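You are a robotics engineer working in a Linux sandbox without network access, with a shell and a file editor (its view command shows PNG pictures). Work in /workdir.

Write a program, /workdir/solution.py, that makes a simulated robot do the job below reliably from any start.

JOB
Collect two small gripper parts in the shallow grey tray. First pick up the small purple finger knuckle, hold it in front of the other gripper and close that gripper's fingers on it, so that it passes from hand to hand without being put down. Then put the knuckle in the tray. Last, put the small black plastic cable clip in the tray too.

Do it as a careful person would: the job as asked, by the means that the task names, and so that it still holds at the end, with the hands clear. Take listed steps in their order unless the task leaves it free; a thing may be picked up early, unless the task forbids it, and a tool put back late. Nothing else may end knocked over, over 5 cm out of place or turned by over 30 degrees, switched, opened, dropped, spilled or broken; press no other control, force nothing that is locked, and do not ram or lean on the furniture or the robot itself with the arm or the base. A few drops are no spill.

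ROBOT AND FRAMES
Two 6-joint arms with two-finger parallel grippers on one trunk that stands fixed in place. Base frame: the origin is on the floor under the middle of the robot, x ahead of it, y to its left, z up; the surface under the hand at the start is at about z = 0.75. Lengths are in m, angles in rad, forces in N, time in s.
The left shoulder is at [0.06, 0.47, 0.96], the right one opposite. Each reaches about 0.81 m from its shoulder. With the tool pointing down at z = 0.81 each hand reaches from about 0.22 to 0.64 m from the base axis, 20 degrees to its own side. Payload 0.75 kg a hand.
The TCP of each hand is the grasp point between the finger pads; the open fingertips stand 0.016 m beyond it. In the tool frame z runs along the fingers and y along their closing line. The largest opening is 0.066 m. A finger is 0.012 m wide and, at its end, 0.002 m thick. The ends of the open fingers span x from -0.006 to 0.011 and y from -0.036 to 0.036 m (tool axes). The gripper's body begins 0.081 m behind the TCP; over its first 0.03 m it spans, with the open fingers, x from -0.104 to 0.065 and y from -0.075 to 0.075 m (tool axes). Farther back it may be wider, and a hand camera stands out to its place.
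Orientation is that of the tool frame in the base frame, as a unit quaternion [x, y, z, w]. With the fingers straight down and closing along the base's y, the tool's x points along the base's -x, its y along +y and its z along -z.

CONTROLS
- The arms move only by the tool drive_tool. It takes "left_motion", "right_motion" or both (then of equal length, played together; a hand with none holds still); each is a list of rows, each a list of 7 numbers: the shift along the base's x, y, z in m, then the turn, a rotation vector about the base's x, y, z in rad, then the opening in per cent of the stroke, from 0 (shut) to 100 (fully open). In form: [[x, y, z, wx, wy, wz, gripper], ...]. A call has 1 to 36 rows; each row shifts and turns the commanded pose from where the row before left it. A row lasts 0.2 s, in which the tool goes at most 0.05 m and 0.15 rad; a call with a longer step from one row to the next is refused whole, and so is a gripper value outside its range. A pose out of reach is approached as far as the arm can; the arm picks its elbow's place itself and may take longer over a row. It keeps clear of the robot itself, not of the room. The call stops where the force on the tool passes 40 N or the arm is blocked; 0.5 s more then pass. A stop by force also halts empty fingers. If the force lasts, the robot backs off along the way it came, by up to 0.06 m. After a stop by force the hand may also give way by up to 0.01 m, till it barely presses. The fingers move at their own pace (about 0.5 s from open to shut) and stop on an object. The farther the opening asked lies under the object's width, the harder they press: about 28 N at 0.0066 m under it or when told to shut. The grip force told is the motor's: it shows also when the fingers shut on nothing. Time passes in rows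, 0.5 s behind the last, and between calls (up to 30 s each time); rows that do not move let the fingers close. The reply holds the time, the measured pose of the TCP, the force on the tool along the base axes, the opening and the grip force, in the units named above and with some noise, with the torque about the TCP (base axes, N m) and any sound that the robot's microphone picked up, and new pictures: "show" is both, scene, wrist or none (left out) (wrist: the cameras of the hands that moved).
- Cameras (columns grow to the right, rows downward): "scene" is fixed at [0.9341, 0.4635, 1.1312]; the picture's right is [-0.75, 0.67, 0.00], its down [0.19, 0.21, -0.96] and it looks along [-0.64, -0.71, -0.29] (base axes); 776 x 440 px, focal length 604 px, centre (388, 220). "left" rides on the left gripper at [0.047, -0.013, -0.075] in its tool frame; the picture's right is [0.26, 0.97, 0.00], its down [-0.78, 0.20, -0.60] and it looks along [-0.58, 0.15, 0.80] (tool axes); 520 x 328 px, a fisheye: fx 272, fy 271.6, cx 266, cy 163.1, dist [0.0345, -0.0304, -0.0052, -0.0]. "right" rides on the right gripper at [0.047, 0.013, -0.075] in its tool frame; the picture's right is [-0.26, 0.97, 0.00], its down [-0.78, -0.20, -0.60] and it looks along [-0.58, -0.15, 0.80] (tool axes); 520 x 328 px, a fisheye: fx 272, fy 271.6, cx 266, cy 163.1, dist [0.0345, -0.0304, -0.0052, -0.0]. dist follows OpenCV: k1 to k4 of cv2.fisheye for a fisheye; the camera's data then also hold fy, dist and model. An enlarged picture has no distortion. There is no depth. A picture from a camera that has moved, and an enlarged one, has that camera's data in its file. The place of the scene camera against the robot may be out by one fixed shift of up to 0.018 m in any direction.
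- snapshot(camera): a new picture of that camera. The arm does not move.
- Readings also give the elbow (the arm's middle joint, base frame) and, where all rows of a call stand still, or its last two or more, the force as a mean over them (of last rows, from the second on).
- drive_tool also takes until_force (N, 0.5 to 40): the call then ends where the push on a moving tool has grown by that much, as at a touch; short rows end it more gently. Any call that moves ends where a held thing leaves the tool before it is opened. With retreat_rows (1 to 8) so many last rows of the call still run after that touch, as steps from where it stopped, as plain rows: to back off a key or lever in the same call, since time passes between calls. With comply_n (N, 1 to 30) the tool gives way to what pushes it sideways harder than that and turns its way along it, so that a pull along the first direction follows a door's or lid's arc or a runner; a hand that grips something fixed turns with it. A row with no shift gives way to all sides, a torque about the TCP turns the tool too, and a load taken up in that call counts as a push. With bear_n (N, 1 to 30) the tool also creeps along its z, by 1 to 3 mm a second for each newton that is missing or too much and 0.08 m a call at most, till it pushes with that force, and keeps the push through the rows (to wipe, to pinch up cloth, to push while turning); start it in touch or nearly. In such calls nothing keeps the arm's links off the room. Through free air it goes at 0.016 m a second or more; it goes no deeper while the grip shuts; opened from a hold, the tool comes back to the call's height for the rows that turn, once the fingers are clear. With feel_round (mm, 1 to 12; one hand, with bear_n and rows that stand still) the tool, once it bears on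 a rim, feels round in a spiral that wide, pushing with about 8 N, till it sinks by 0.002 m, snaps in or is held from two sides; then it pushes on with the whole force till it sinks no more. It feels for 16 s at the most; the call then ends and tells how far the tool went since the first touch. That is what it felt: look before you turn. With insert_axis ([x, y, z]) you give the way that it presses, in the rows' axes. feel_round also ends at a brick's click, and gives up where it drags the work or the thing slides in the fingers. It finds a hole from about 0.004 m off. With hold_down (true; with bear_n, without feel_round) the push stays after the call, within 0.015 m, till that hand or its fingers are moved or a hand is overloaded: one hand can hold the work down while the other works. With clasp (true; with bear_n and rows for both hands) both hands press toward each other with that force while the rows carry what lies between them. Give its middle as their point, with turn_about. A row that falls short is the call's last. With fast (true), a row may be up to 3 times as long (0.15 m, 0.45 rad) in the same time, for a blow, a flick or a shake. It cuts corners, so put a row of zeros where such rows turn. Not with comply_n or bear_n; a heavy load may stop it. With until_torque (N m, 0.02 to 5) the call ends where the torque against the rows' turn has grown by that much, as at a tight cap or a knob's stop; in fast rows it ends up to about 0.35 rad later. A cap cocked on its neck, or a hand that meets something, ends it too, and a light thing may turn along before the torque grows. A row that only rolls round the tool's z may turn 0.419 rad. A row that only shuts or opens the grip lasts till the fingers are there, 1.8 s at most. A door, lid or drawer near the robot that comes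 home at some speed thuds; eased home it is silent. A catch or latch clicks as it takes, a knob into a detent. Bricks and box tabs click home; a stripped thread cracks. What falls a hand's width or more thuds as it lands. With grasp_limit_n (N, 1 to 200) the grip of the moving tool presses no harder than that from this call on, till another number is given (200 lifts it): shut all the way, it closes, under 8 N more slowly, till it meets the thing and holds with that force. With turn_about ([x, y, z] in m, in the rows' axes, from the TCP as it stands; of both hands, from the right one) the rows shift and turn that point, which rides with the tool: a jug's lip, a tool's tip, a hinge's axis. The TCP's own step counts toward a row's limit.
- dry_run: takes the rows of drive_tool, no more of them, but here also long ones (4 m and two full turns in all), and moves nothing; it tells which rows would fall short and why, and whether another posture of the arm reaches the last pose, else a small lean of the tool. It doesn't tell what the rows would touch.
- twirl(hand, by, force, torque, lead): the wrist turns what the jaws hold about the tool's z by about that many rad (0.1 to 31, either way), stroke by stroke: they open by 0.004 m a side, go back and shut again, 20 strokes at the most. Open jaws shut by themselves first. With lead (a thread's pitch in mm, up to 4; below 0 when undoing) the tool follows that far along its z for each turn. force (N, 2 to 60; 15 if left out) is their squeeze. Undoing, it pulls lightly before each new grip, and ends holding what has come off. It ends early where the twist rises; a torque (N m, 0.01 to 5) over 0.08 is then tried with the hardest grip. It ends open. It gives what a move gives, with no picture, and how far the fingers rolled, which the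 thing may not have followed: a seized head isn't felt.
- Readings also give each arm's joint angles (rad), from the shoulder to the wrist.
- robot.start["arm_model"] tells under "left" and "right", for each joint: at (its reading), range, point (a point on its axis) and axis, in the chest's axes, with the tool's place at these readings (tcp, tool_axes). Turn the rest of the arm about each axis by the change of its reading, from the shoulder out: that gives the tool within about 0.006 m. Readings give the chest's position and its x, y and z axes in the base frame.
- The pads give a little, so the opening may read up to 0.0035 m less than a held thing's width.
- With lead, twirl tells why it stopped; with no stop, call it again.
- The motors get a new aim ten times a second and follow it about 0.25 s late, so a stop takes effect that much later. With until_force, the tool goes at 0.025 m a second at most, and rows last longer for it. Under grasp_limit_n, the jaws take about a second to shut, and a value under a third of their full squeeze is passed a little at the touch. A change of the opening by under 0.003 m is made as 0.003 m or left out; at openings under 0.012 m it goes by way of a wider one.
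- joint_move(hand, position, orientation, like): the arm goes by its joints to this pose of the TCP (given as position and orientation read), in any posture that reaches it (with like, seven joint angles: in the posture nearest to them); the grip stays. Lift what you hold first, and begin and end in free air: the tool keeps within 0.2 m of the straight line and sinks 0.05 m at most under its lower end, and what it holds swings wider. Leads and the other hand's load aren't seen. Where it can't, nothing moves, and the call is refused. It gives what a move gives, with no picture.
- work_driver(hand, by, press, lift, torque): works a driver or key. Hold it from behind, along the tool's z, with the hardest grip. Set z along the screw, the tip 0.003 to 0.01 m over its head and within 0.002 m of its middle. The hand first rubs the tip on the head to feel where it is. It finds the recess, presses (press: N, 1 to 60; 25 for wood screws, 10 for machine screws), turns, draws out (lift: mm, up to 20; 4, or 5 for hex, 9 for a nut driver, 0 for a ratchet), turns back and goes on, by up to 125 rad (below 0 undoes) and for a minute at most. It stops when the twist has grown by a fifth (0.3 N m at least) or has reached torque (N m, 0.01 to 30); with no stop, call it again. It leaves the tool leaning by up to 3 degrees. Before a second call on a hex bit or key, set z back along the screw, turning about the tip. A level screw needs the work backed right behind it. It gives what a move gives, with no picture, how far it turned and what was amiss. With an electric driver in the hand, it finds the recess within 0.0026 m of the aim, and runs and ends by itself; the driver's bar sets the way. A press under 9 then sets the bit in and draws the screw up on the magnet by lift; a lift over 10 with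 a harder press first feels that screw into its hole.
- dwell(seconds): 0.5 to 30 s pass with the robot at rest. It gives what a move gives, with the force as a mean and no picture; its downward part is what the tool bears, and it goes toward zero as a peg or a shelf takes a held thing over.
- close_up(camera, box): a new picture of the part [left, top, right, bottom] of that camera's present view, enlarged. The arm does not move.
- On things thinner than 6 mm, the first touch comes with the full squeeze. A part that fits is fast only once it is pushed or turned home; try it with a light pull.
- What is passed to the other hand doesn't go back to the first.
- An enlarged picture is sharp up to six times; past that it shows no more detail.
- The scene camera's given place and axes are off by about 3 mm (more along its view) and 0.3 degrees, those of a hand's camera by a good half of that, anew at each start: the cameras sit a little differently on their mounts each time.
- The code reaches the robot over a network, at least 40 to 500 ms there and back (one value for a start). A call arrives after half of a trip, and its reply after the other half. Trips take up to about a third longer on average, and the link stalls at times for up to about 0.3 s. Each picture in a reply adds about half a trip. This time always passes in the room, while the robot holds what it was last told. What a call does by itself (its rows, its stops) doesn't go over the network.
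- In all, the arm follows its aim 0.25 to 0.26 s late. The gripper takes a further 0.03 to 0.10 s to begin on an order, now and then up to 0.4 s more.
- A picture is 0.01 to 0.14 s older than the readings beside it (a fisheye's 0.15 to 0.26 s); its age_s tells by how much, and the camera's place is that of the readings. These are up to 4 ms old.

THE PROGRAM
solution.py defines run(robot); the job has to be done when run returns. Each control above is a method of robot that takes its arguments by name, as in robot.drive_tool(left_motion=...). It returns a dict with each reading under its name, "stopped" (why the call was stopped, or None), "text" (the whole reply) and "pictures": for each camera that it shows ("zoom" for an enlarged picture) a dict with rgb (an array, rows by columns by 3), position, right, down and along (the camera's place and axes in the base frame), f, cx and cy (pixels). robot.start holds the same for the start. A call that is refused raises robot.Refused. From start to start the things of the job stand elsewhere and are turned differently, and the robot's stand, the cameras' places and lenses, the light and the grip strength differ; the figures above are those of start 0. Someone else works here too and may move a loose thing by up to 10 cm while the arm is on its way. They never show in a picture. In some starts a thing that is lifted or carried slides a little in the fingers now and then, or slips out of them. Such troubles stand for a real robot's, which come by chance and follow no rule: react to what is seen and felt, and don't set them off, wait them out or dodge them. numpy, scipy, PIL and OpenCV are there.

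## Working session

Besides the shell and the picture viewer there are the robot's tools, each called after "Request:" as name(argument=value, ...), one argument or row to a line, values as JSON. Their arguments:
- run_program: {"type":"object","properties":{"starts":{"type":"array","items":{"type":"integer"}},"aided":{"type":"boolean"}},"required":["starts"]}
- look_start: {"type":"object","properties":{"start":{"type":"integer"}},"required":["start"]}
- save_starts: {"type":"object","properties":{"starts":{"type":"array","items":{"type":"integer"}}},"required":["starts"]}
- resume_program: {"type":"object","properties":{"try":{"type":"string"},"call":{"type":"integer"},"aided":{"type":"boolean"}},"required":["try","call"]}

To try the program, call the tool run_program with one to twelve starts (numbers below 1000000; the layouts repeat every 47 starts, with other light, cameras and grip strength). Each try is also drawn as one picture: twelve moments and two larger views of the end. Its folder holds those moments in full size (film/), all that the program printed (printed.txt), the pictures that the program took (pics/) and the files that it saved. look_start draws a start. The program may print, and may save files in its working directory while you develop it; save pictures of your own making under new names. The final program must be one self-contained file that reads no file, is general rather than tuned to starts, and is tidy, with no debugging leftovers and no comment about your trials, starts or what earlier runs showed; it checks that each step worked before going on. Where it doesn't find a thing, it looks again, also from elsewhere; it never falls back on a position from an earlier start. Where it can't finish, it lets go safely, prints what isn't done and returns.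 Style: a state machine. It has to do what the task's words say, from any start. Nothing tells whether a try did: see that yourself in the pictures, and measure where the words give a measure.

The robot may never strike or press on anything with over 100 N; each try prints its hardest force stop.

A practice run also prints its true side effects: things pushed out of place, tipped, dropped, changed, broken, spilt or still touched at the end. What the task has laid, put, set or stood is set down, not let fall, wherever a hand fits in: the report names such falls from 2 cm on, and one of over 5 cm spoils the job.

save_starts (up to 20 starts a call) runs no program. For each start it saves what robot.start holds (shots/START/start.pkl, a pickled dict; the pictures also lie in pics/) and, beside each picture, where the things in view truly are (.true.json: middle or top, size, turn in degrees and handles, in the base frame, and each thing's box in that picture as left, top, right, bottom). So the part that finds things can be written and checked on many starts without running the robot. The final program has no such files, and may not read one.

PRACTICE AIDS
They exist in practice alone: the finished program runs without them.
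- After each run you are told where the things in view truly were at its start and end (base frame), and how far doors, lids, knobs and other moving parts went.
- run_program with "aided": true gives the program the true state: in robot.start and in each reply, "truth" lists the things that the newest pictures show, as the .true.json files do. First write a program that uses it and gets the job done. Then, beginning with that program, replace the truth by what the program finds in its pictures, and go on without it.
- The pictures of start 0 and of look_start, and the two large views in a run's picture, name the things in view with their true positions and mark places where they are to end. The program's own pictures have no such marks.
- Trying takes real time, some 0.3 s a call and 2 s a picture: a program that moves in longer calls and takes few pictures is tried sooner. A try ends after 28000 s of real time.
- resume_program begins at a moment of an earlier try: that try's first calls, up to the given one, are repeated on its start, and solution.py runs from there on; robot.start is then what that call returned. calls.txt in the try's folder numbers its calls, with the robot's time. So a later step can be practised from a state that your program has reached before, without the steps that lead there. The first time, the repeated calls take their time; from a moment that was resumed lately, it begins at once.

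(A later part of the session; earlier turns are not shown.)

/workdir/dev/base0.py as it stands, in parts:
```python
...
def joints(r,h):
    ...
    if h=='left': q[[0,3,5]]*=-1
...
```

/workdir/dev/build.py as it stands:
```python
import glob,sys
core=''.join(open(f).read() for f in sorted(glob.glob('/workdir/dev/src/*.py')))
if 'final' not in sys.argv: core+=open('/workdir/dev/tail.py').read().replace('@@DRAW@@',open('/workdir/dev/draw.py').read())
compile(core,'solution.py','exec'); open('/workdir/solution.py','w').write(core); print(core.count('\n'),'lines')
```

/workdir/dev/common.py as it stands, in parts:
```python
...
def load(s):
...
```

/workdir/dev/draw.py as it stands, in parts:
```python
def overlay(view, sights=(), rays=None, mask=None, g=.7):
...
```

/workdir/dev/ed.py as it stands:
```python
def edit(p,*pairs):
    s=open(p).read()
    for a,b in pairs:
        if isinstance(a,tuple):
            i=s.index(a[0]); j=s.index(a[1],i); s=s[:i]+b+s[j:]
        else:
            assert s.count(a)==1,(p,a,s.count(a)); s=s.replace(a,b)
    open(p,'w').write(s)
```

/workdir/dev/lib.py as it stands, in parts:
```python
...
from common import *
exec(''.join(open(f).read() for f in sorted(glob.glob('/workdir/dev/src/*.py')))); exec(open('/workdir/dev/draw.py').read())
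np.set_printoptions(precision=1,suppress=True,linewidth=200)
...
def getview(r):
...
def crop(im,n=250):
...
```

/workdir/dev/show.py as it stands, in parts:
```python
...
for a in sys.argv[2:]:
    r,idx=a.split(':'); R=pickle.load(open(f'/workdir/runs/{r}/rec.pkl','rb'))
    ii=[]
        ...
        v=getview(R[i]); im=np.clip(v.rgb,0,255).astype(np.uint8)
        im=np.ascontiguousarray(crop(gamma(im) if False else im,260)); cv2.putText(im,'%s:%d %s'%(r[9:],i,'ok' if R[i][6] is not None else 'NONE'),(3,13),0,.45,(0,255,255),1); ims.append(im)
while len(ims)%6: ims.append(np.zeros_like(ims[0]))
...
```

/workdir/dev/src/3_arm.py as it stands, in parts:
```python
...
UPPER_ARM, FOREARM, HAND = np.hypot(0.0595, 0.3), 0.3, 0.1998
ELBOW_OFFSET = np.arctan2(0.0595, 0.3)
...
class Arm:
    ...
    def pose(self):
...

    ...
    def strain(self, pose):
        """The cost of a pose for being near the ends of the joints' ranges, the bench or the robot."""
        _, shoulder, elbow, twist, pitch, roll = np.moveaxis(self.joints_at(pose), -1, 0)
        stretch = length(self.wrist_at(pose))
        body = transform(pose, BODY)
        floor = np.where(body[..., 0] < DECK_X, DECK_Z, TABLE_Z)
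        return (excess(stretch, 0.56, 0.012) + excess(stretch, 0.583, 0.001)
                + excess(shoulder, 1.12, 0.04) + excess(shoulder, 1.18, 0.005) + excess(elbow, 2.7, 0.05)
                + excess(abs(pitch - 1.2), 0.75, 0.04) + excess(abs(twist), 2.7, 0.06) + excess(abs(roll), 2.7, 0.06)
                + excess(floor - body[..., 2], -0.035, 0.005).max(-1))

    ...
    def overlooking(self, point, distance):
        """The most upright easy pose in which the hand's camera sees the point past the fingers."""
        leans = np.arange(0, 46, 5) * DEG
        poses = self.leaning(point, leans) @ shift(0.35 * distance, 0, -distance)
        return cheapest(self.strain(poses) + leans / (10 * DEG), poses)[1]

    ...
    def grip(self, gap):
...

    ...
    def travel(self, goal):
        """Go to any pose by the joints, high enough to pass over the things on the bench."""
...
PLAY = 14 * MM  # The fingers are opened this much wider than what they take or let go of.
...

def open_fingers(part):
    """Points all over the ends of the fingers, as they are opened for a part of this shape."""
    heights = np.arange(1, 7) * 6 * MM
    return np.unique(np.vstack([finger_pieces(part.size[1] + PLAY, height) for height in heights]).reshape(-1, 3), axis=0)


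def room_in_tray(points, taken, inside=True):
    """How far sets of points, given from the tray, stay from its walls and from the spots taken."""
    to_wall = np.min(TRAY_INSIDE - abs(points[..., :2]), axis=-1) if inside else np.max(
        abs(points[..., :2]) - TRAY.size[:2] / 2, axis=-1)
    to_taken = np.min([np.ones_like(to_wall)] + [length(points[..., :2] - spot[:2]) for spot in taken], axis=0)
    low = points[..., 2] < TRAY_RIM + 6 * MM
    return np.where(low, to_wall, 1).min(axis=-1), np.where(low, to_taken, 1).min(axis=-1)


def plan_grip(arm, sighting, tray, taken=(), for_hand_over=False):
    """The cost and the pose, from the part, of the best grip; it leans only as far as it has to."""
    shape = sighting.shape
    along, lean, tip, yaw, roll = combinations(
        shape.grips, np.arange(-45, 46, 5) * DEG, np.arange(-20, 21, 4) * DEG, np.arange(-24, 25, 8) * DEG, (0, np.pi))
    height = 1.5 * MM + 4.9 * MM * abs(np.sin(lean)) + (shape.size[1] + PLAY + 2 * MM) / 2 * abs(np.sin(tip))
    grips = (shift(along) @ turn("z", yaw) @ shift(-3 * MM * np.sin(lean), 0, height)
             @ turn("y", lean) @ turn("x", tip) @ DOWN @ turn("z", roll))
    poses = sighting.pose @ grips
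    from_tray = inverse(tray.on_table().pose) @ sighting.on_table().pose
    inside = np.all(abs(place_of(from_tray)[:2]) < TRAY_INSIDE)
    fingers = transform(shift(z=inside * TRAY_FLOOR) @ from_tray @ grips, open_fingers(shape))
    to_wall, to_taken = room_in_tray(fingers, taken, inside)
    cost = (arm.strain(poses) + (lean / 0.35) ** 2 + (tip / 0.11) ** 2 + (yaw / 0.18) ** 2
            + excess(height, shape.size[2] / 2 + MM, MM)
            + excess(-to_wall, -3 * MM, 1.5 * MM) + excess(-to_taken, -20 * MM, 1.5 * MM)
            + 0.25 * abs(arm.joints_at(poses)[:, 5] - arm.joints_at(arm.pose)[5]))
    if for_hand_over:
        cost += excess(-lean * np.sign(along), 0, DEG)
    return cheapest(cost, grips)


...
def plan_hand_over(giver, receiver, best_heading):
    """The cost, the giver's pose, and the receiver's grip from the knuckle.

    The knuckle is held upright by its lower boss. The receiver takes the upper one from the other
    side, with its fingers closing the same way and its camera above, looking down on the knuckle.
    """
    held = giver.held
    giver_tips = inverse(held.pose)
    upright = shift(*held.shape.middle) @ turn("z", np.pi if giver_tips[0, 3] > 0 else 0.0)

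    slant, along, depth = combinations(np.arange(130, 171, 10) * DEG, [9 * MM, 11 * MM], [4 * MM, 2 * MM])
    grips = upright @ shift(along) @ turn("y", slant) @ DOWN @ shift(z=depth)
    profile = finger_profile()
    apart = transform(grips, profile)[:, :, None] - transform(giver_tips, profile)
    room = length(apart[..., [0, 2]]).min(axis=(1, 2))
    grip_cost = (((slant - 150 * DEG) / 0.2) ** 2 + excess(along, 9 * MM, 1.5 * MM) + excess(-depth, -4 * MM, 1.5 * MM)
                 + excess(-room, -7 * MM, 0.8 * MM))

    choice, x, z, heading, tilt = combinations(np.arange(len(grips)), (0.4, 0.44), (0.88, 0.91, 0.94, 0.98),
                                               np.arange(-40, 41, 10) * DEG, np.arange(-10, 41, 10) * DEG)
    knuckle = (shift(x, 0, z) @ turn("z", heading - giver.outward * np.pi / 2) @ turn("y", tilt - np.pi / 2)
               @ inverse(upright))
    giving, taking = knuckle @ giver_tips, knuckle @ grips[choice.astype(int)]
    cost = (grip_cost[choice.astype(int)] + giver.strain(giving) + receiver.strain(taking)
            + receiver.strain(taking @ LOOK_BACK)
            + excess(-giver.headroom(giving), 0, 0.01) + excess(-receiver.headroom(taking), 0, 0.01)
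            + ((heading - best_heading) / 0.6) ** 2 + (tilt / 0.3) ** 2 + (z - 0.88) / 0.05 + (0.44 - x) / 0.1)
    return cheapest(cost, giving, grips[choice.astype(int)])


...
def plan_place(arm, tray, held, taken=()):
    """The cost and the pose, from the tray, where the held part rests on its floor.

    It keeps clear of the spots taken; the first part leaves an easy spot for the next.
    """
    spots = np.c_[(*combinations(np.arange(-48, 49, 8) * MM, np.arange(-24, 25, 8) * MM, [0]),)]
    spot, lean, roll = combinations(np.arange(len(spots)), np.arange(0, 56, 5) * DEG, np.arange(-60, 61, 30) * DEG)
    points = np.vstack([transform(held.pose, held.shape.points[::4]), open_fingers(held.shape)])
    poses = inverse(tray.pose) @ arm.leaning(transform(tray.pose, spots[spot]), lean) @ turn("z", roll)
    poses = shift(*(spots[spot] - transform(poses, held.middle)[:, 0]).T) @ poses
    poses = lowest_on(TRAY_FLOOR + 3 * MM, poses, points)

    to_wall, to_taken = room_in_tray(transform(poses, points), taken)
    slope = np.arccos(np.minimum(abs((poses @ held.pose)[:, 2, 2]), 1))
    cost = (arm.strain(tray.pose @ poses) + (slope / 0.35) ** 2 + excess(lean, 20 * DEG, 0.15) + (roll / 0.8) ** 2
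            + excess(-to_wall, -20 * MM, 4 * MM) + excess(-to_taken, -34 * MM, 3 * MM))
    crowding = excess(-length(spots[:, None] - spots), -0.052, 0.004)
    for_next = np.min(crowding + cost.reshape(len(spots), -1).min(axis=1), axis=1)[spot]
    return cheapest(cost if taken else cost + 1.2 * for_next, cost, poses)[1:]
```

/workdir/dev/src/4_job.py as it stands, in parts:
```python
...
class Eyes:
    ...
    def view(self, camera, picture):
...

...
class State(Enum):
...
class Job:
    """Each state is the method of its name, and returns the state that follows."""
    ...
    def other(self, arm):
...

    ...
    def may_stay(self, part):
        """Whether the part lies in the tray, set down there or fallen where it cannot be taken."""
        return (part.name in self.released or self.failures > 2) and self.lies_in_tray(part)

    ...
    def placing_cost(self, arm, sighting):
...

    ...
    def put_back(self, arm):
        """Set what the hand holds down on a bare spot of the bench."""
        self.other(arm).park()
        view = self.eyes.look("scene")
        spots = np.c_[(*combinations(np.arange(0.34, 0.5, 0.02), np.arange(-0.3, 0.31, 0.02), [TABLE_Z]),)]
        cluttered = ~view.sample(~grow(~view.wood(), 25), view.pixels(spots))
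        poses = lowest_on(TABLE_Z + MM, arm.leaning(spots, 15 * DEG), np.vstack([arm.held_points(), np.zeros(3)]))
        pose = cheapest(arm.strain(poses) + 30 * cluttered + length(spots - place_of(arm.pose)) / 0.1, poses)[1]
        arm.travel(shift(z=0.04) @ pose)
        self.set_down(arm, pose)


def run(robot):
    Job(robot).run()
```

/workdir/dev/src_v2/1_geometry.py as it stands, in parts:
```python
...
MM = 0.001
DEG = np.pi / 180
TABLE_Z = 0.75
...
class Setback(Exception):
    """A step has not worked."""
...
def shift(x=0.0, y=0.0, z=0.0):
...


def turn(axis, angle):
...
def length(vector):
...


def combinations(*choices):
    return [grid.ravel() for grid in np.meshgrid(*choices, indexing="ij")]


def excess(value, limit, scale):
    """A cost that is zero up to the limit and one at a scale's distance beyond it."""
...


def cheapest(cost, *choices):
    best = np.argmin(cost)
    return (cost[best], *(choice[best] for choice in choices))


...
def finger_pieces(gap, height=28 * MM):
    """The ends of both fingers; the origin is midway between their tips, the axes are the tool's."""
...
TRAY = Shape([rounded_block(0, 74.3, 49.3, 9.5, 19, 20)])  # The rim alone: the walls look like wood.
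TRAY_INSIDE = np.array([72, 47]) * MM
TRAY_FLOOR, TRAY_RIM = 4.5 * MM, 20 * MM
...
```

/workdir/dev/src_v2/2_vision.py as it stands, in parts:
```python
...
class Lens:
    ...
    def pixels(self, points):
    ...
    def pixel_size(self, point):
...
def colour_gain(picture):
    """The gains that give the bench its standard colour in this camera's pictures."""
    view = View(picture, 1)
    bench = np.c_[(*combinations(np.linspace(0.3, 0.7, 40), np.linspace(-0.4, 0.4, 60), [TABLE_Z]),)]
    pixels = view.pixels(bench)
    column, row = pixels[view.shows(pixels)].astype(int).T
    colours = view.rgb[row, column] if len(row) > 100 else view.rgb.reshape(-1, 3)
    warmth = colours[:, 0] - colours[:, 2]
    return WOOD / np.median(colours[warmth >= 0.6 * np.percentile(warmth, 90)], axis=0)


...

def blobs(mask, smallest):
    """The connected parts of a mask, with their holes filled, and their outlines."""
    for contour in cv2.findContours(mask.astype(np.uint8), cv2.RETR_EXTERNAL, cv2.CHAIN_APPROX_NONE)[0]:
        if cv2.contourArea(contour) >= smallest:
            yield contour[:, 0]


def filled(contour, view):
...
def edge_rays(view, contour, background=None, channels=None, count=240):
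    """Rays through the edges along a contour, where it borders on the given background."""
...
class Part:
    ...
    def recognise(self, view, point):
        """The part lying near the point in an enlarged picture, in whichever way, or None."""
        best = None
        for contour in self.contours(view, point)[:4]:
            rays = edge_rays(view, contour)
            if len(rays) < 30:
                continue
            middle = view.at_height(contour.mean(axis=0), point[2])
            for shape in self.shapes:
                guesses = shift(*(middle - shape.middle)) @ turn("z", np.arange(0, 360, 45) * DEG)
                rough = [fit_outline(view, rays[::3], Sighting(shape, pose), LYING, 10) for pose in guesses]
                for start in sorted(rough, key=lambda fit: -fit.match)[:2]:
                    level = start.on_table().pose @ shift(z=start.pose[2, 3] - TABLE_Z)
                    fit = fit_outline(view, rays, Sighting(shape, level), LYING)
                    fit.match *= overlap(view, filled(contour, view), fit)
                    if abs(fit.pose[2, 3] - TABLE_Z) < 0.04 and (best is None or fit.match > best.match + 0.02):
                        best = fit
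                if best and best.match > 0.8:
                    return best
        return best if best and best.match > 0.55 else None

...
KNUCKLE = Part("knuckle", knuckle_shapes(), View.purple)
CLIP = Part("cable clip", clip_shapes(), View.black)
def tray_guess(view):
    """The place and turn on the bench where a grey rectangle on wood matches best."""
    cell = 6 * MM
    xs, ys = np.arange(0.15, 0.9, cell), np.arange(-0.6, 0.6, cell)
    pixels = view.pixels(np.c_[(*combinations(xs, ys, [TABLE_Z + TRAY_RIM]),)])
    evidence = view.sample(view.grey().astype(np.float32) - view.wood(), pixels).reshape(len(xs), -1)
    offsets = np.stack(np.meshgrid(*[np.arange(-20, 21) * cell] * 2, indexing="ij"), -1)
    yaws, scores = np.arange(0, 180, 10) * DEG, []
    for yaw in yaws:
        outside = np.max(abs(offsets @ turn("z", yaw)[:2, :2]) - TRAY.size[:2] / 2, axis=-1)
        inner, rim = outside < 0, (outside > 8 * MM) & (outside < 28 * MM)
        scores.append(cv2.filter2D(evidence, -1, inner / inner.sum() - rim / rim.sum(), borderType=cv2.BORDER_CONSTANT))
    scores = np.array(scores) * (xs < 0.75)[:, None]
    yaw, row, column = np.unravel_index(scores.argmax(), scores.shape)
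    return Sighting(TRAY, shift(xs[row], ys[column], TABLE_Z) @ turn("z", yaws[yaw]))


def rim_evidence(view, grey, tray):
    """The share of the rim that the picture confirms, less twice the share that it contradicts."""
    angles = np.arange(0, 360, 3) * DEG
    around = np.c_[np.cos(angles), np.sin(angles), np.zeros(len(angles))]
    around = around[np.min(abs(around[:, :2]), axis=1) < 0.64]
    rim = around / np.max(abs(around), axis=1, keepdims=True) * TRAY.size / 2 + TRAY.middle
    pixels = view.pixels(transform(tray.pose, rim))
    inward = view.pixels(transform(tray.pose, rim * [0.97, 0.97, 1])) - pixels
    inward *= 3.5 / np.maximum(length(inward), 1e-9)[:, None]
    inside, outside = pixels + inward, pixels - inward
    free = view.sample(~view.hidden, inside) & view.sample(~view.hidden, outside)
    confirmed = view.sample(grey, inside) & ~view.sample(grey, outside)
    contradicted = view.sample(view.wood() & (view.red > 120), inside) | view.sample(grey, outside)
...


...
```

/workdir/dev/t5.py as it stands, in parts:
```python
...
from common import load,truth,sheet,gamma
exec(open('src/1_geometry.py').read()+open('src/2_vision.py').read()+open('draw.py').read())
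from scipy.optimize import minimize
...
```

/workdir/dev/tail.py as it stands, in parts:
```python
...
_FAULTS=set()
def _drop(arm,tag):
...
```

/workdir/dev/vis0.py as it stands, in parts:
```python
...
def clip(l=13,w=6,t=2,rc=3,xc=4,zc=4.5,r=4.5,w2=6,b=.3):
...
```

View /workdir/view/a.jpg

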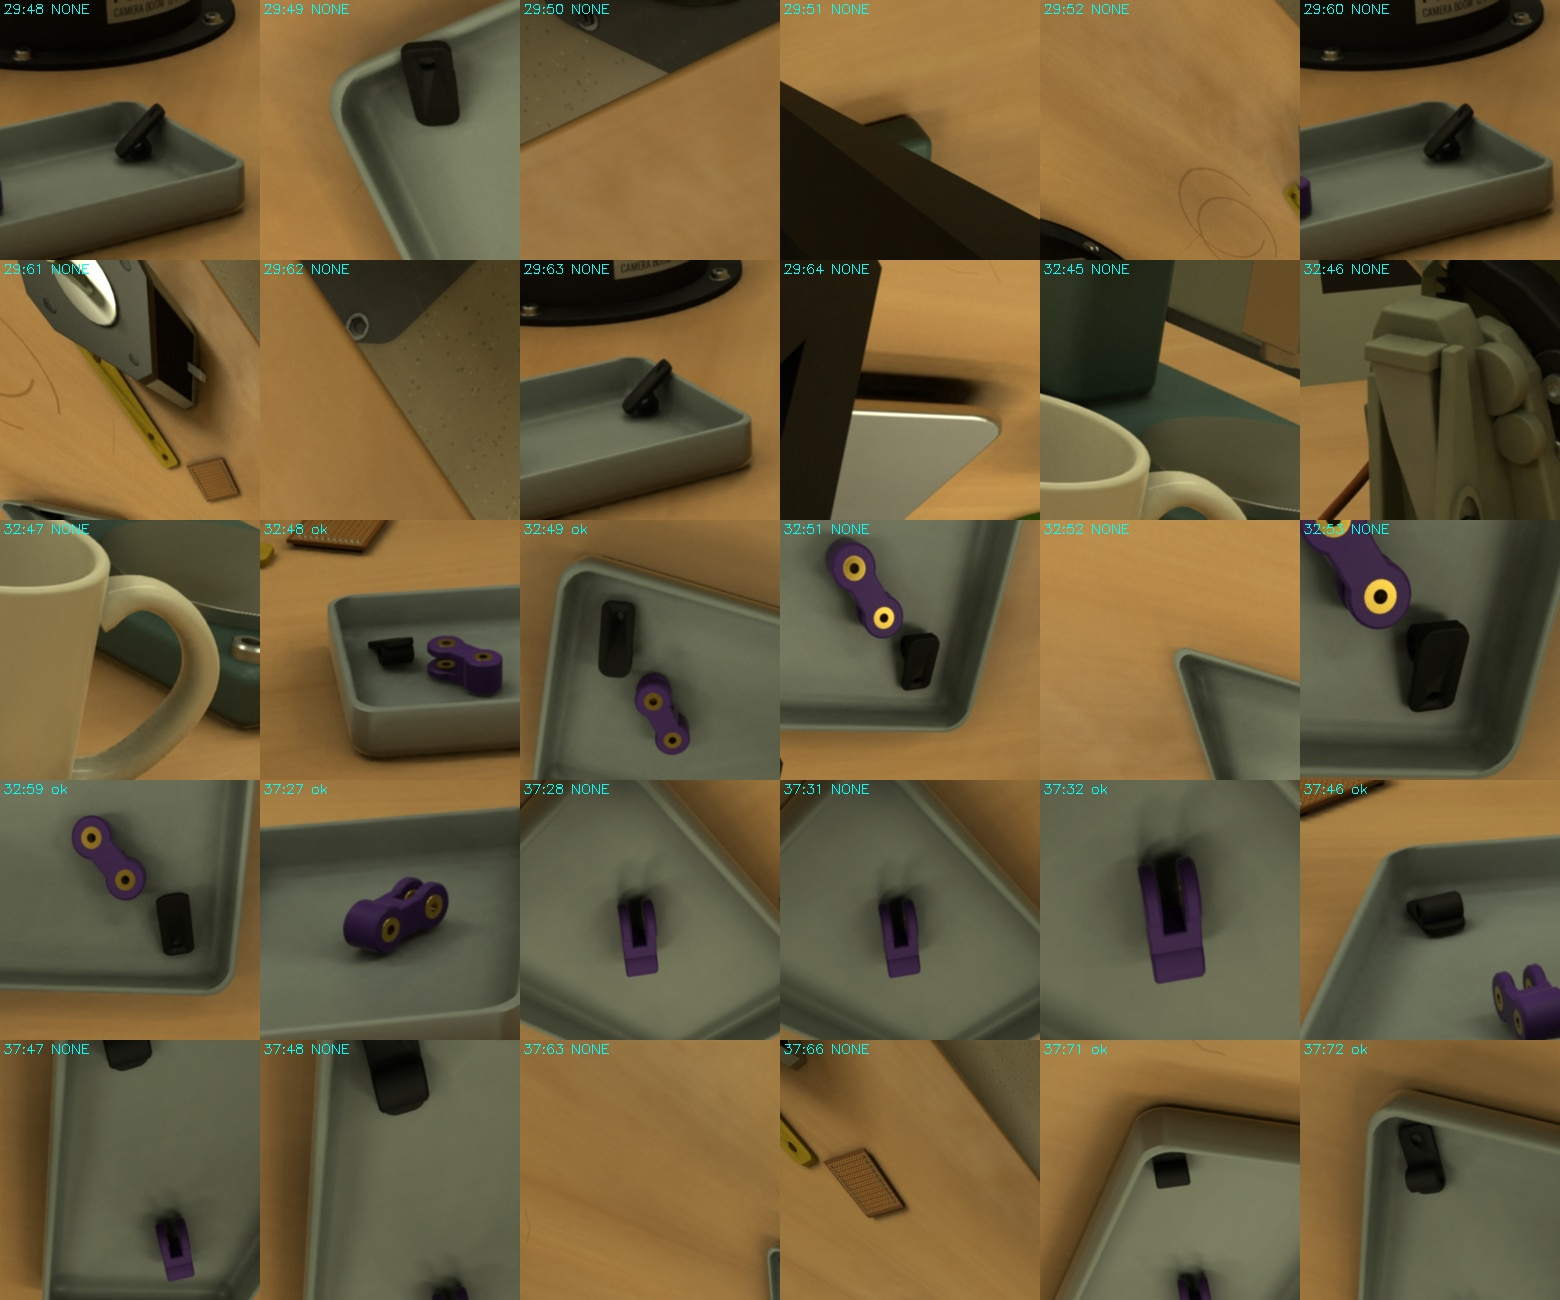

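```bash
cd /workdir/dev; cat draw.py; cat > t13.py <<'EOF'
from lib import *
import inspect,textwrap
src=''.join(open(f).read() for f in sorted(glob.glob('/workdir/dev/src/*.py')))
exec(src.replace('return best if best and best.match > 0.55 else None','return best'))
PARTS={p.name:p for p in (KNUCKLE,CLIP)}
ims=[]
for a in sys.argv[1:]:
    r,idx=a.split(':'); R=pickle.load(open(f'/workdir/runs/{r}/rec.pkl','rb'))
    for i in map(int,idx.split(',')):
        v=getview(R[i]); p=PARTS[R[i][1]]; s=p.recognise(v,R[i][5][0])
        im=overlay(v,[s],mask=p.colour(v))
        if s:
            c=v.pixels(s.middle)[0].astype(int); h=int(0.025/v.pixel_size(s.middle)); im=np.pad(im,((h,h),(h,h),(0,0)))[c[1]:c[1]+2*h,c[0]:c[0]+2*h]
        im=np.ascontiguousarray(crop(im,300)); cv2.putText(im,'%s:%d %s'%(r[9:],i,s and '%.2f sh%d z%.0f'%(s.match,[x is s.shape for x in p.shapes].index(True),s.pose[2,3]*1000)),(3,13),0,.45,(0,255,255),1); ims.append(im)
while len(ims)%5: ims.append(np.zeros_like(ims[0]))
cv2.imwrite('/workdir/view/a.jpg',np.vstack([np.hstack(ims[i:i+5]) for i in range(0,len(ims),5)])[...,::-1])
EOF
python t13.py 012_start29:48,49,29,30 012_start32:48,49,51,53,59 012_start37:28,31,32,46,71,72
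```

```text
def overlay(view, sights=(), rays=None, mask=None, g=.7):
    im=np.ascontiguousarray((255*(np.clip(view.rgb,0,255)/255.)**g).astype(np.uint8))
    if mask is not None: im[mask]=(im[mask]*.7+[0,0,70]).astype(np.uint8)
    for s in sights:
        if s is None: continue
        for P in s.shape.pieces:
            u=view.pixels(transform(s.pose,P))-.5
            if view.distortion is not None:
                W=transform(s.pose,P); i=cv2.convexHull(u.astype(np.float32),returnPoints=False)[:,0]; a=W[i]; b=np.roll(a,-1,0)
                u=view.pixels((a[:,None]+np.linspace(0,1,8)[:,None]*(b-a)[:,None]).reshape(-1,3))-.5
                cv2.polylines(im,[np.round(u*16).astype(np.int32)],True,(0,255,0),1,cv2.LINE_AA,4)
            else: cv2.polylines(im,[cv2.convexHull(np.round(u*16).astype(np.int32))],True,(0,255,0),1,cv2.LINE_AA,4)
    if rays is not None:
        for u in view.pixels(view.origin+rays): cv2.circle(im,tuple(np.round(u-.5).astype(int)),0,(255,0,0),-1)
    return im
```

View /workdir/view/a.jpg

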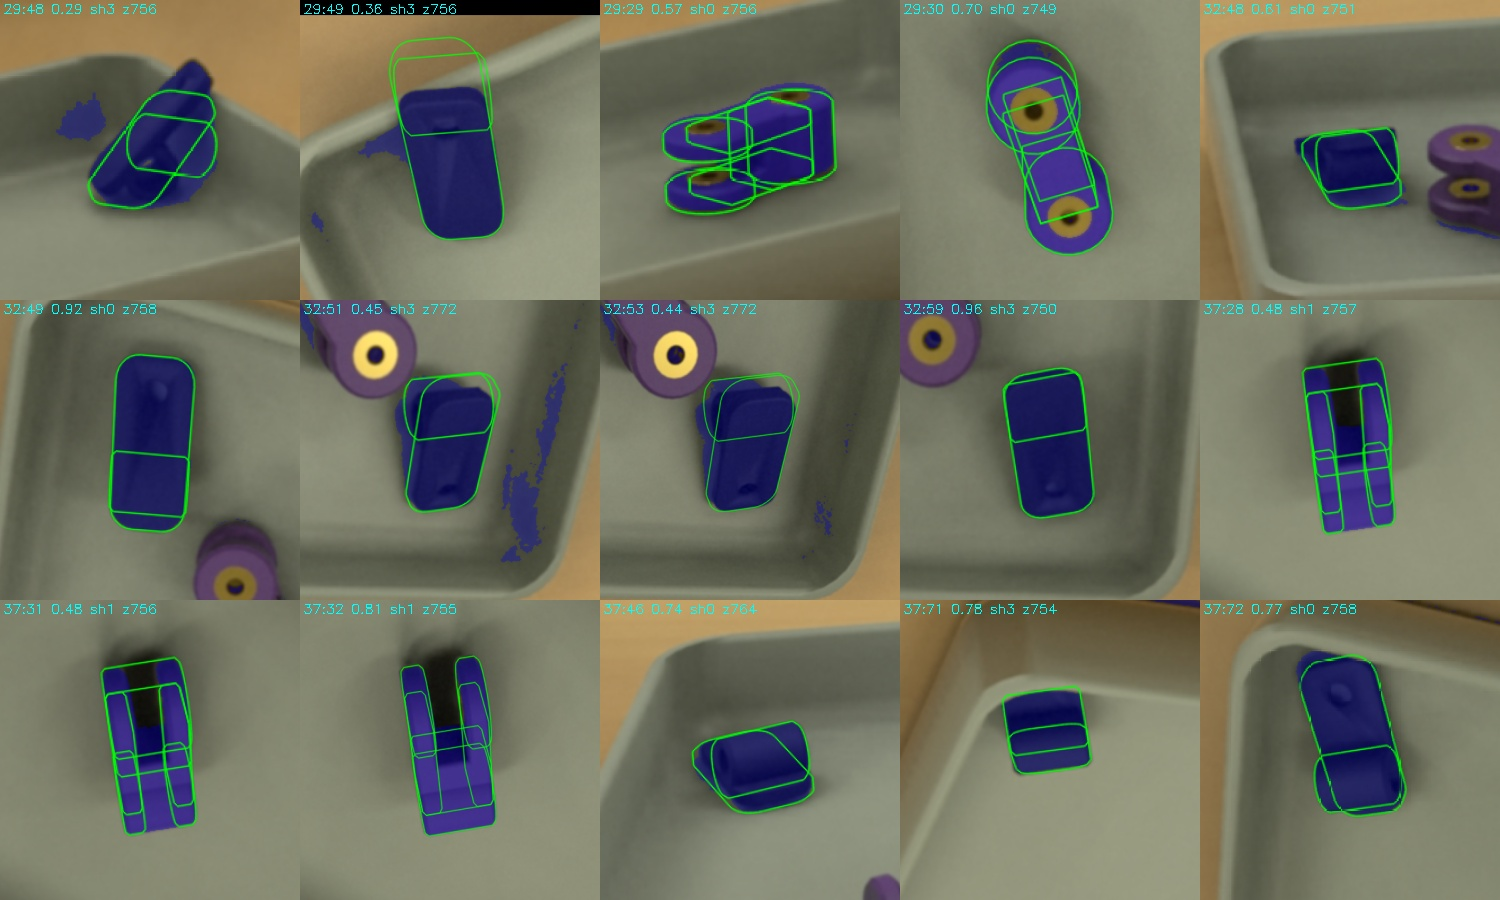

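```bash
cd /workdir/dev; python - <<'EOF'
from ed import edit
edit('src/2_vision.py',("key=lambda fit: -fit.match)[:2]:","key=lambda fit: -fit.match)[:4]:"))
edit('src/4_job.py',("self.failures > 2) and","self.failures > 1) and"))
EOF
python t13.py 012_start29:48,49,29,30 012_start32:48,49,51,53,59 012_start37:28,31,32,46,71,72
cat > t14.py <<'EOF'
from lib import *
D=[]
for f in sorted(glob.glob('/workdir/runs/01*/joints.pkl')):
    for side,path,pace,j,p,F,st in pickle.load(open(f,'rb')):
        b=j[2]-ELBOW_OFFSET; s=np.sqrt(UPPER_ARM**2+FOREARM**2+2*UPPER_ARM*FOREARM*np.cos(b))
        D.append((s,length(np.array(F)),f.split('/')[3]))
S=np.array([d[0] for d in D]);F=np.array([d[1] for d in D])
for lo,hi in [(0,.45),(.45,.5),(.5,.54),(.54,.56),(.56,.565),(.565,.57),(.57,.575),(.575,.58),(.58,.585),(.585,.61)]:
    m=(S>=lo)&(S<hi)
    if m.any(): print(lo,hi,m.sum(),np.percentile(F[m],[50,90,100]))
print(sorted([(round(d[1]),round(d[0],3),d[2]) for d in D])[-12:])
EOF
python t14.py
```

```text
0 0.45 368 [ 5.   9.1 14. ]
0.45 0.5 295 [ 4.7 10.  14.9]
0.5 0.54 184 [ 7.2 14.2 18.8]
0.54 0.56 328 [ 8.2 17.5 25.7]
0.56 0.565 108 [11.8 19.  23. ]
0.565 0.57 90 [11.4 20.6 26. ]
0.57 0.575 42 [14.2 21.6 25.9]
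0.575 0.58 14 [16.  17.9 23.3]
[(23, np.float64(0.565), '012_start33'), (23, np.float64(0.567), '012_start35'), (23, np.float64(0.57), '012_start37'), (23, np.float64(0.572), '011_start96'), (23, np.float64(0.577), '011_start104'), (24, np.float64(0.567), '012_start35'), (24, np.float64(0.573), '011_start104'), (25, np.float64(0.571), '010_start58'), (26, np.float64(0.553), '010_start58'), (26, np.float64(0.566), '011_start99'), (26, np.float64(0.568), '011_start95'), (26, np.float64(0.572), '010_start64')]
```

```bash
cd /workdir/dev; python build.py final; awk 'length>116 {print FILENAME": "FNR": "length": "$0}' src/*.py; python -m pyflakes /workdir/solution.py 2>&1 | head; python - <<'EOF'
import ast,re
s=open('/workdir/solution.py').read(); t=ast.parse(s)
names=set()
for n in ast.walk(t):
    if isinstance(n,(ast.FunctionDef,ast.ClassDef)): names.add(n.name)
    if isinstance(n,ast.Name) and isinstance(n.ctx,ast.Store): names.add(n.id)
    if isinstance(n,ast.Attribute) and isinstance(n.ctx,ast.Store): names.add(n.attr)
    if isinstance(n,ast.alias): names.add(n.asname or n.name)
    if isinstance(n,ast.arg): names.add(n.arg)
print([n for n in names if len(re.findall(r'\b%s\b'%n,s))<2])
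EOF
```

```text
1220 lines
src/2_vision.py: 300: 120:         scores.append(cv2.filter2D(evidence, -1, inner / inner.sum() - rim / rim.sum(), borderType=cv2.BORDER_CONSTANT))
src/2_vision.py: 360: 121:     rays = np.vstack([np.empty((0, 3))] + [edge_rays(view, contour, bright, count=5000) for contour in blobs(dark, 500)])
src/3_arm.py: 59: 122:         bend = np.arccos(np.clip((length(wrist) ** 2 - UPPER_ARM ** 2 - FOREARM ** 2) / (2 * UPPER_ARM * FOREARM), -1, 1))
src/3_arm.py: 61: 117:         lean = np.arctan2(np.hypot(x, y), z) - np.arctan2(FOREARM * np.sin(bend), UPPER_ARM + FOREARM * np.cos(bend))
src/3_arm.py: 76: 117:                 + excess(abs(pitch - 1.2), 0.75, 0.04) + excess(abs(twist), 2.7, 0.06) + excess(abs(roll), 2.7, 0.06)
src/3_arm.py: 185: 122:     return np.unique(np.vstack([finger_pieces(part.size[1] + PLAY, height) for height in heights]).reshape(-1, 3), axis=0)
src/3_arm.py: 201: 119:         shape.grips, np.arange(-45, 46, 5) * DEG, np.arange(-20, 21, 4) * DEG, np.arange(-24, 25, 8) * DEG, (0, np.pi))
src/3_arm.py: 240: 119:     grip_cost = (((slant - 150 * DEG) / 0.2) ** 2 + excess(along, 9 * MM, 1.5 * MM) + excess(-depth, -4 * MM, 1.5 * MM)
src/4_job.py: 126: 117:             plan_grip(arm, knuckle, self.tray, for_hand_over=True)[0] + self.placing_cost(self.other(arm), knuckle)))
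src/4_job.py: 211: 118:         undone += [f"putting the {part.name} in the tray" for part in (KNUCKLE, CLIP) if part.name not in self.stored]
python3.13: No module named pyflakes
['__post_init__']
```

```bash
cd /workdir/dev; python - <<'EOF'
from ed import edit
edit('src/2_vision.py',
("        scores.append(cv2.filter2D(evidence, -1, inner / inner.sum() - rim / rim.sum(), borderType=cv2.BORDER_CONSTANT))\n",
"        pattern = inner / inner.sum() - rim / rim.sum()\n        scores.append(cv2.filter2D(evidence, -1, pattern, borderType=cv2.BORDER_CONSTANT))\n"),
("    rays = np.vstack([np.empty((0, 3))] + [edge_rays(view, contour, bright, count=5000) for contour in blobs(dark, 500)])\n",
"    rays = joined(edge_rays(view, contour, bright, count=5000) for contour in blobs(dark, 500))\n"),
('''    rays = np.vstack([np.empty((0, 3))] + [
        edge_rays(view, contour, ~grey & (view.red > 60), [np.clip(view.brownness, level, level + 0.25)])
        for contour in blobs(near, 60) if np.any(patch & filled(contour, view))])
''','''    rays = joined(edge_rays(view, contour, ~grey & (view.red > 60), [np.clip(view.brownness, level, level + 0.25)])
                  for contour in blobs(near, 60) if np.any(patch & filled(contour, view)))
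'''),
("    bench = np.c_[(*combinations(np.linspace(0.3, 0.7, 40), np.linspace(-0.4, 0.4, 60), [TABLE_Z]),)]\n    pixels = view.pixels(bench)\n",
 "    pixels = view.pixels(grid(np.linspace(0.3, 0.7, 40), np.linspace(-0.4, 0.4, 60), TABLE_Z))\n"),
("view.pixels(np.c_[(*combinations(xs, ys, [TABLE_Z + TRAY_RIM]),)])","view.pixels(grid(xs, ys, TABLE_Z + TRAY_RIM))"),
("def blobs(mask, smallest):\n    \"\"\"The connected parts of a mask, with their holes filled, and their outlines.\"\"\"",
 "def blobs(mask, smallest):\n    \"\"\"The outlines of the connected parts of a mask that have at least the given area.\"\"\""),
)
edit('src/1_geometry.py',
('''def combinations(*choices):
    return [grid.ravel() for grid in np.meshgrid(*choices, indexing="ij")]
''','''def joined(vectors):
    return np.vstack([np.empty((0, 3)), *vectors])


def combinations(*choices):
    return [values.ravel() for values in np.meshgrid(*choices, indexing="ij")]


def grid(xs, ys, z):
    return np.column_stack(combinations(xs, ys, [z]))


def degrees(first, last, step):
    return np.arange(first, last + 1, step) * DEG
'''))
edit('src/3_arm.py',
('''        bend = np.arccos(np.clip((length(wrist) ** 2 - UPPER_ARM ** 2 - FOREARM ** 2) / (2 * UPPER_ARM * FOREARM), -1, 1))
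        waist = np.arctan2(y, x)
        lean = np.arctan2(np.hypot(x, y), z) - np.arctan2(FOREARM * np.sin(bend), UPPER_ARM + FOREARM * np.cos(bend))
''','''        cosine = (length(wrist) ** 2 - UPPER_ARM ** 2 - FOREARM ** 2) / (2 * UPPER_ARM * FOREARM)
        waist, bend = np.arctan2(y, x), np.arccos(np.clip(cosine, -1, 1))
        lean = (np.arctan2(np.hypot(x, y), z)
                - np.arctan2(FOREARM * np.sin(bend), UPPER_ARM + FOREARM * np.cos(bend)))
'''),
('''                + excess(abs(pitch - 1.2), 0.75, 0.04) + excess(abs(twist), 2.7, 0.06) + excess(abs(roll), 2.7, 0.06)
                + excess(floor''','''                + excess(abs(twist), 2.7, 0.06) + excess(abs(pitch - 1.2), 0.75, 0.04)
                + excess(abs(roll), 2.7, 0.06) + excess(floor'''),
('''    heights = np.arange(1, 7) * 6 * MM
    return np.unique(np.vstack([finger_pieces(part.size[1] + PLAY, height) for height in heights]).reshape(-1, 3), axis=0)
''','''    pieces = [piece for height in range(6, 37, 6) for piece in finger_pieces(shape.size[1] + PLAY, height * MM)]
    return np.unique(joined(pieces), axis=0)
'''),
("def open_fingers(part):","def open_fingers(shape):"),
('''    to_wall = np.min(TRAY_INSIDE - abs(points[..., :2]), axis=-1) if inside else np.max(
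        abs(points[..., :2]) - TRAY.size[:2] / 2, axis=-1)
    to_taken = np.min([np.ones_like(to_wall)] + [length(points[..., :2] - spot[:2]) for spot in taken], axis=0)
    low = points[..., 2] < TRAY_RIM + 6 * MM
''','''    flat, low = points[..., :2], points[..., 2] < TRAY_RIM + 6 * MM
    to_wall = np.min(TRAY_INSIDE - abs(flat), -1) if inside else np.max(abs(flat) - TRAY.size[:2] / 2, -1)
    to_taken = np.min([np.ones_like(to_wall)] + [length(flat - spot[:2]) for spot in taken], axis=0)
'''),
("np.arange(-45, 46, 5) * DEG, np.arange(-20, 21, 4) * DEG, np.arange(-24, 25, 8) * DEG","degrees(-55, 55, 5), degrees(-20, 20, 4), degrees(-24, 24, 8)"),
("leans = np.arange(0, 46, 5) * DEG","leans = degrees(0, 45, 5)"),
("np.arange(130, 171, 10) * DEG","degrees(130, 170, 10)"),
("np.arange(-40, 41, 10) * DEG, np.arange(-10, 41, 10) * DEG","degrees(-40, 40, 10), degrees(-10, 40, 10)"),
("np.arange(0, 56, 5) * DEG, np.arange(-60, 61, 30) * DEG","degrees(0, 55, 5), degrees(-60, 60, 30)"),
("np.c_[(*combinations(np.arange(-48, 49, 8) * MM, np.arange(-24, 25, 8) * MM, [0]),)]","grid(np.arange(-48, 49, 8), np.arange(-24, 25, 8), 0) * MM"),
('''    grip_cost = (((slant - 150 * DEG) / 0.2) ** 2 + excess(along, 9 * MM, 1.5 * MM) + excess(-depth, -4 * MM, 1.5 * MM)
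                 + excess(-room, -7 * MM, 0.8 * MM))
''','''    grip_cost = (((slant - 150 * DEG) / 0.2) ** 2 + excess(along, 9 * MM, 1.5 * MM)
                 + excess(-depth, -4 * MM, 1.5 * MM) + excess(-room, -7 * MM, 0.8 * MM))
'''))
edit('src/4_job.py',
("np.c_[(*combinations(np.arange(0.34, 0.5, 0.02), np.arange(-0.3, 0.31, 0.02), [TABLE_Z]),)]","grid(np.arange(0.34, 0.5, 0.02), np.arange(-0.3, 0.31, 0.02), TABLE_Z)"),
('''            plan_grip(arm, knuckle, self.tray, for_hand_over=True)[0] + self.placing_cost(self.other(arm), knuckle)))
''','''            plan_grip(arm, knuckle, self.tray, for_hand_over=True)[0]
            + self.placing_cost(self.other(arm), knuckle)))
'''),
('''        undone += [f"putting the {part.name} in the tray" for part in (KNUCKLE, CLIP) if part.name not in self.stored]
''','''        undone += [f"putting the {name} in the tray" for name in (KNUCKLE.name, CLIP.name) if name not in self.stored]
'''))
import re
s=open('src/3_arm.py').read(); s=s.replace('choice.astype(int)','choice')
s=re.sub(r'excess\(-([\w.()]+(?:\([\w]+\))?), -?([\d.]+(?: \* MM)?),',r'lack(\1, \2,',s)
s=s.replace("excess(-lean * np.sign(along), 0, DEG)","lack(lean * np.sign(along), 0, DEG)").replace("excess(-length(spots[:, None] - spots), -0.052, 0.004)","lack(length(spots[:, None] - spots), 0.052, 0.004)").replace("excess(floor - body[..., 2], -0.035, 0.005)","lack(body[..., 2] - floor, 0.035, 0.005)")
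open('src/3_arm.py','w').write(s)
edit('src/1_geometry.py',('''def cheapest(cost, *choices):
''','''def lack(value, limit, scale):
    """A cost that is zero down to the limit and one at a scale's distance under it."""
    return excess(limit, value, scale)


def cheapest(cost, *choices):
    """The lowest cost, and the choices that go with it."""
'''))
s=open('src/2_vision.py').read(); s=s.replace("np.arange(0, 360, 45) * DEG","degrees(0, 315, 45)").replace("np.arange(0, 180, 10) * DEG","degrees(0, 170, 10)").replace("np.arange(0, 360, 3) * DEG","degrees(0, 357, 3)"); open('src/2_vision.py','w').write(s)
EOF
grep -n 'lack(\|excess(' src/3_arm.py; awk 'length>116 {print FILENAME": "FNR": "length": "$0}' src/*.py; python t12.py 5 15
```

```text
75:        return (excess(stretch, 0.56, 0.012) + excess(stretch, 0.583, 0.001)
76:                + excess(shoulder, 1.12, 0.04) + excess(shoulder, 1.18, 0.005) + excess(elbow, 2.7, 0.05)
77:                + excess(abs(twist), 2.7, 0.06) + excess(abs(pitch - 1.2), 0.75, 0.04)
78:                + excess(abs(roll), 2.7, 0.06) + lack(body[..., 2] - floor, 0.035, 0.005).max(-1))
211:            + excess(height, shape.size[2] / 2 + MM, MM)
212:            + lack(to_wall, 3 * MM, 1.5 * MM) + lack(to_taken, 20 * MM, 1.5 * MM)
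215:        cost += lack(lean * np.sign(along), 0, DEG)
240:    grip_cost = (((slant - 150 * DEG) / 0.2) ** 2 + excess(along, 9 * MM, 1.5 * MM)
241:                 + lack(depth, 4 * MM, 1.5 * MM) + lack(room, 7 * MM, 0.8 * MM))
250:            + lack(giver.headroom(giving), 0, 0.01) + lack(receiver.headroom(taking), 0, 0.01)
274:    cost = (arm.strain(tray.pose @ poses) + (slope / 0.35) ** 2 + excess(lean, 20 * DEG, 0.15) + (roll / 0.8) ** 2
275:            + lack(to_wall, 20 * MM, 4 * MM) + lack(to_taken, 34 * MM, 3 * MM))
276:    crowding = lack(length(spots[:, None] - spots), 0.052, 0.004)
src/4_job.py: 212: 118:         undone += [f"putting the {name} in the tray" for name in (KNUCKLE.name, CLIP.name) if name not in self.stored]
11 l r tray [654. -97.] K 9.9 tilt 40 st 581 wall 19 [-24.   0.] | C 3.6 tilt 30 st 561 wall 17 [40.  0.] dist 64 gap 34
14 l r tray [620. -49.] K 5.9 tilt 35 st 572 wall 15 [32.  0.] | C 6.6 tilt 35 st 568 wall 17 [-16. -16.] dist 51 gap 20
17 l r tray [606. -57.] K 4.4 tilt 35 st 572 wall 19 [-32.   8.] | C 5.3 tilt 30 st 571 wall 20 [24.  0.] dist 57 gap 26
18 l r tray [ 505. -165.] K 0.6 tilt 15 st 457 wall 17 [24. -8.] | C 0.7 tilt  0 st 562 wall 19 [-16.   0.] dist 41 gap 15
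19 l r tray [621. -40.] K 9.8 tilt 40 st 573 wall 7 [16. -8.] | C 7.2 tilt 30 st 581 wall 16 [-32.   8.] dist 51 gap 30
26 l r tray [600. -35.] K 7.6 tilt 40 st 575 wall 16 [-24.   8.] | C 2.7 tilt 25 st 571 wall 17 [40.  0.] dist 65 gap 34
39 l r tray [631. -97.] K 5.6 tilt 35 st 574 wall 13 [-24.   0.] | C 2.4 tilt 25 st 562 wall 19 [40.  0.] dist 64 gap 37
46 l r tray [547.   1.] K 5.0 tilt 35 st 571 wall 13 [-40.  -8.] | C 4.2 tilt 25 st 571 wall 13 [24.  8.] dist 66 gap 36
```

```bash
cd /workdir/dev; python - <<'EOF'
from ed import edit
edit('src/4_job.py',('''        undone += [f"putting the {name} in the tray" for name in (KNUCKLE.name, CLIP.name) if name not in self.stored]
''','''        missing = [part for part in (KNUCKLE, CLIP) if part.name not in self.stored]
        undone += [f"putting the {part.name} in the tray" for part in missing]
'''))
edit('tail.py',("def run(robot):\n    if 'truth' in robot.start: _FAULTS.update(['ADE','BCF','BGE'][int(abs(robot.start['left_position'][0])*1e4)%3])\n",
'''_pk=Job.pick; _TUMBLE={}
def _pk2(self,arm,part,*a):
    _pk(self,arm,part,*a)
    if _TUMBLE.get(part.name,0)>0:
        _TUMBLE[part.name]-=1; ang=_RNG.choice([-1,1])*_RNG.uniform(50,80)*DEG; ax=_RNG.choice(['x','x','y'])
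        goals=[shift(z=0.02+h)@arm.pose@turn(ax,s*ang*k) for k in (1,.8,.6,.4) for s in (1,-1) for h in (0,0.02)]
        goal=next((g for g in goals if arm.strain(g)<3),goals[-1])
        arm.travel(goal); _FAULTS.add('T'); _drop(arm,'T'); arm.grip(0.)
Job.pick=_pk2
_ft=Job.follow_tray
def _ft2(self,arm,e):
    if 'H' in _FAULTS and self.state is State.PLACE_CLIP: raise Setback('practice: tray hidden')
    return _ft(self,arm,e)
Job.follow_tray=_ft2
def run(robot):
    global _RNG
    if 'truth' in robot.start:
        k=int(abs(robot.start['left_position'][0])*1e4); _RNG=np.random.default_rng(k)
        _TUMBLE.update({'knuckle':1,'cable clip':3}); _FAULTS.update(['','H',''][k%3])
'''))
EOF
python build.py
```

```text
1380 lines
```

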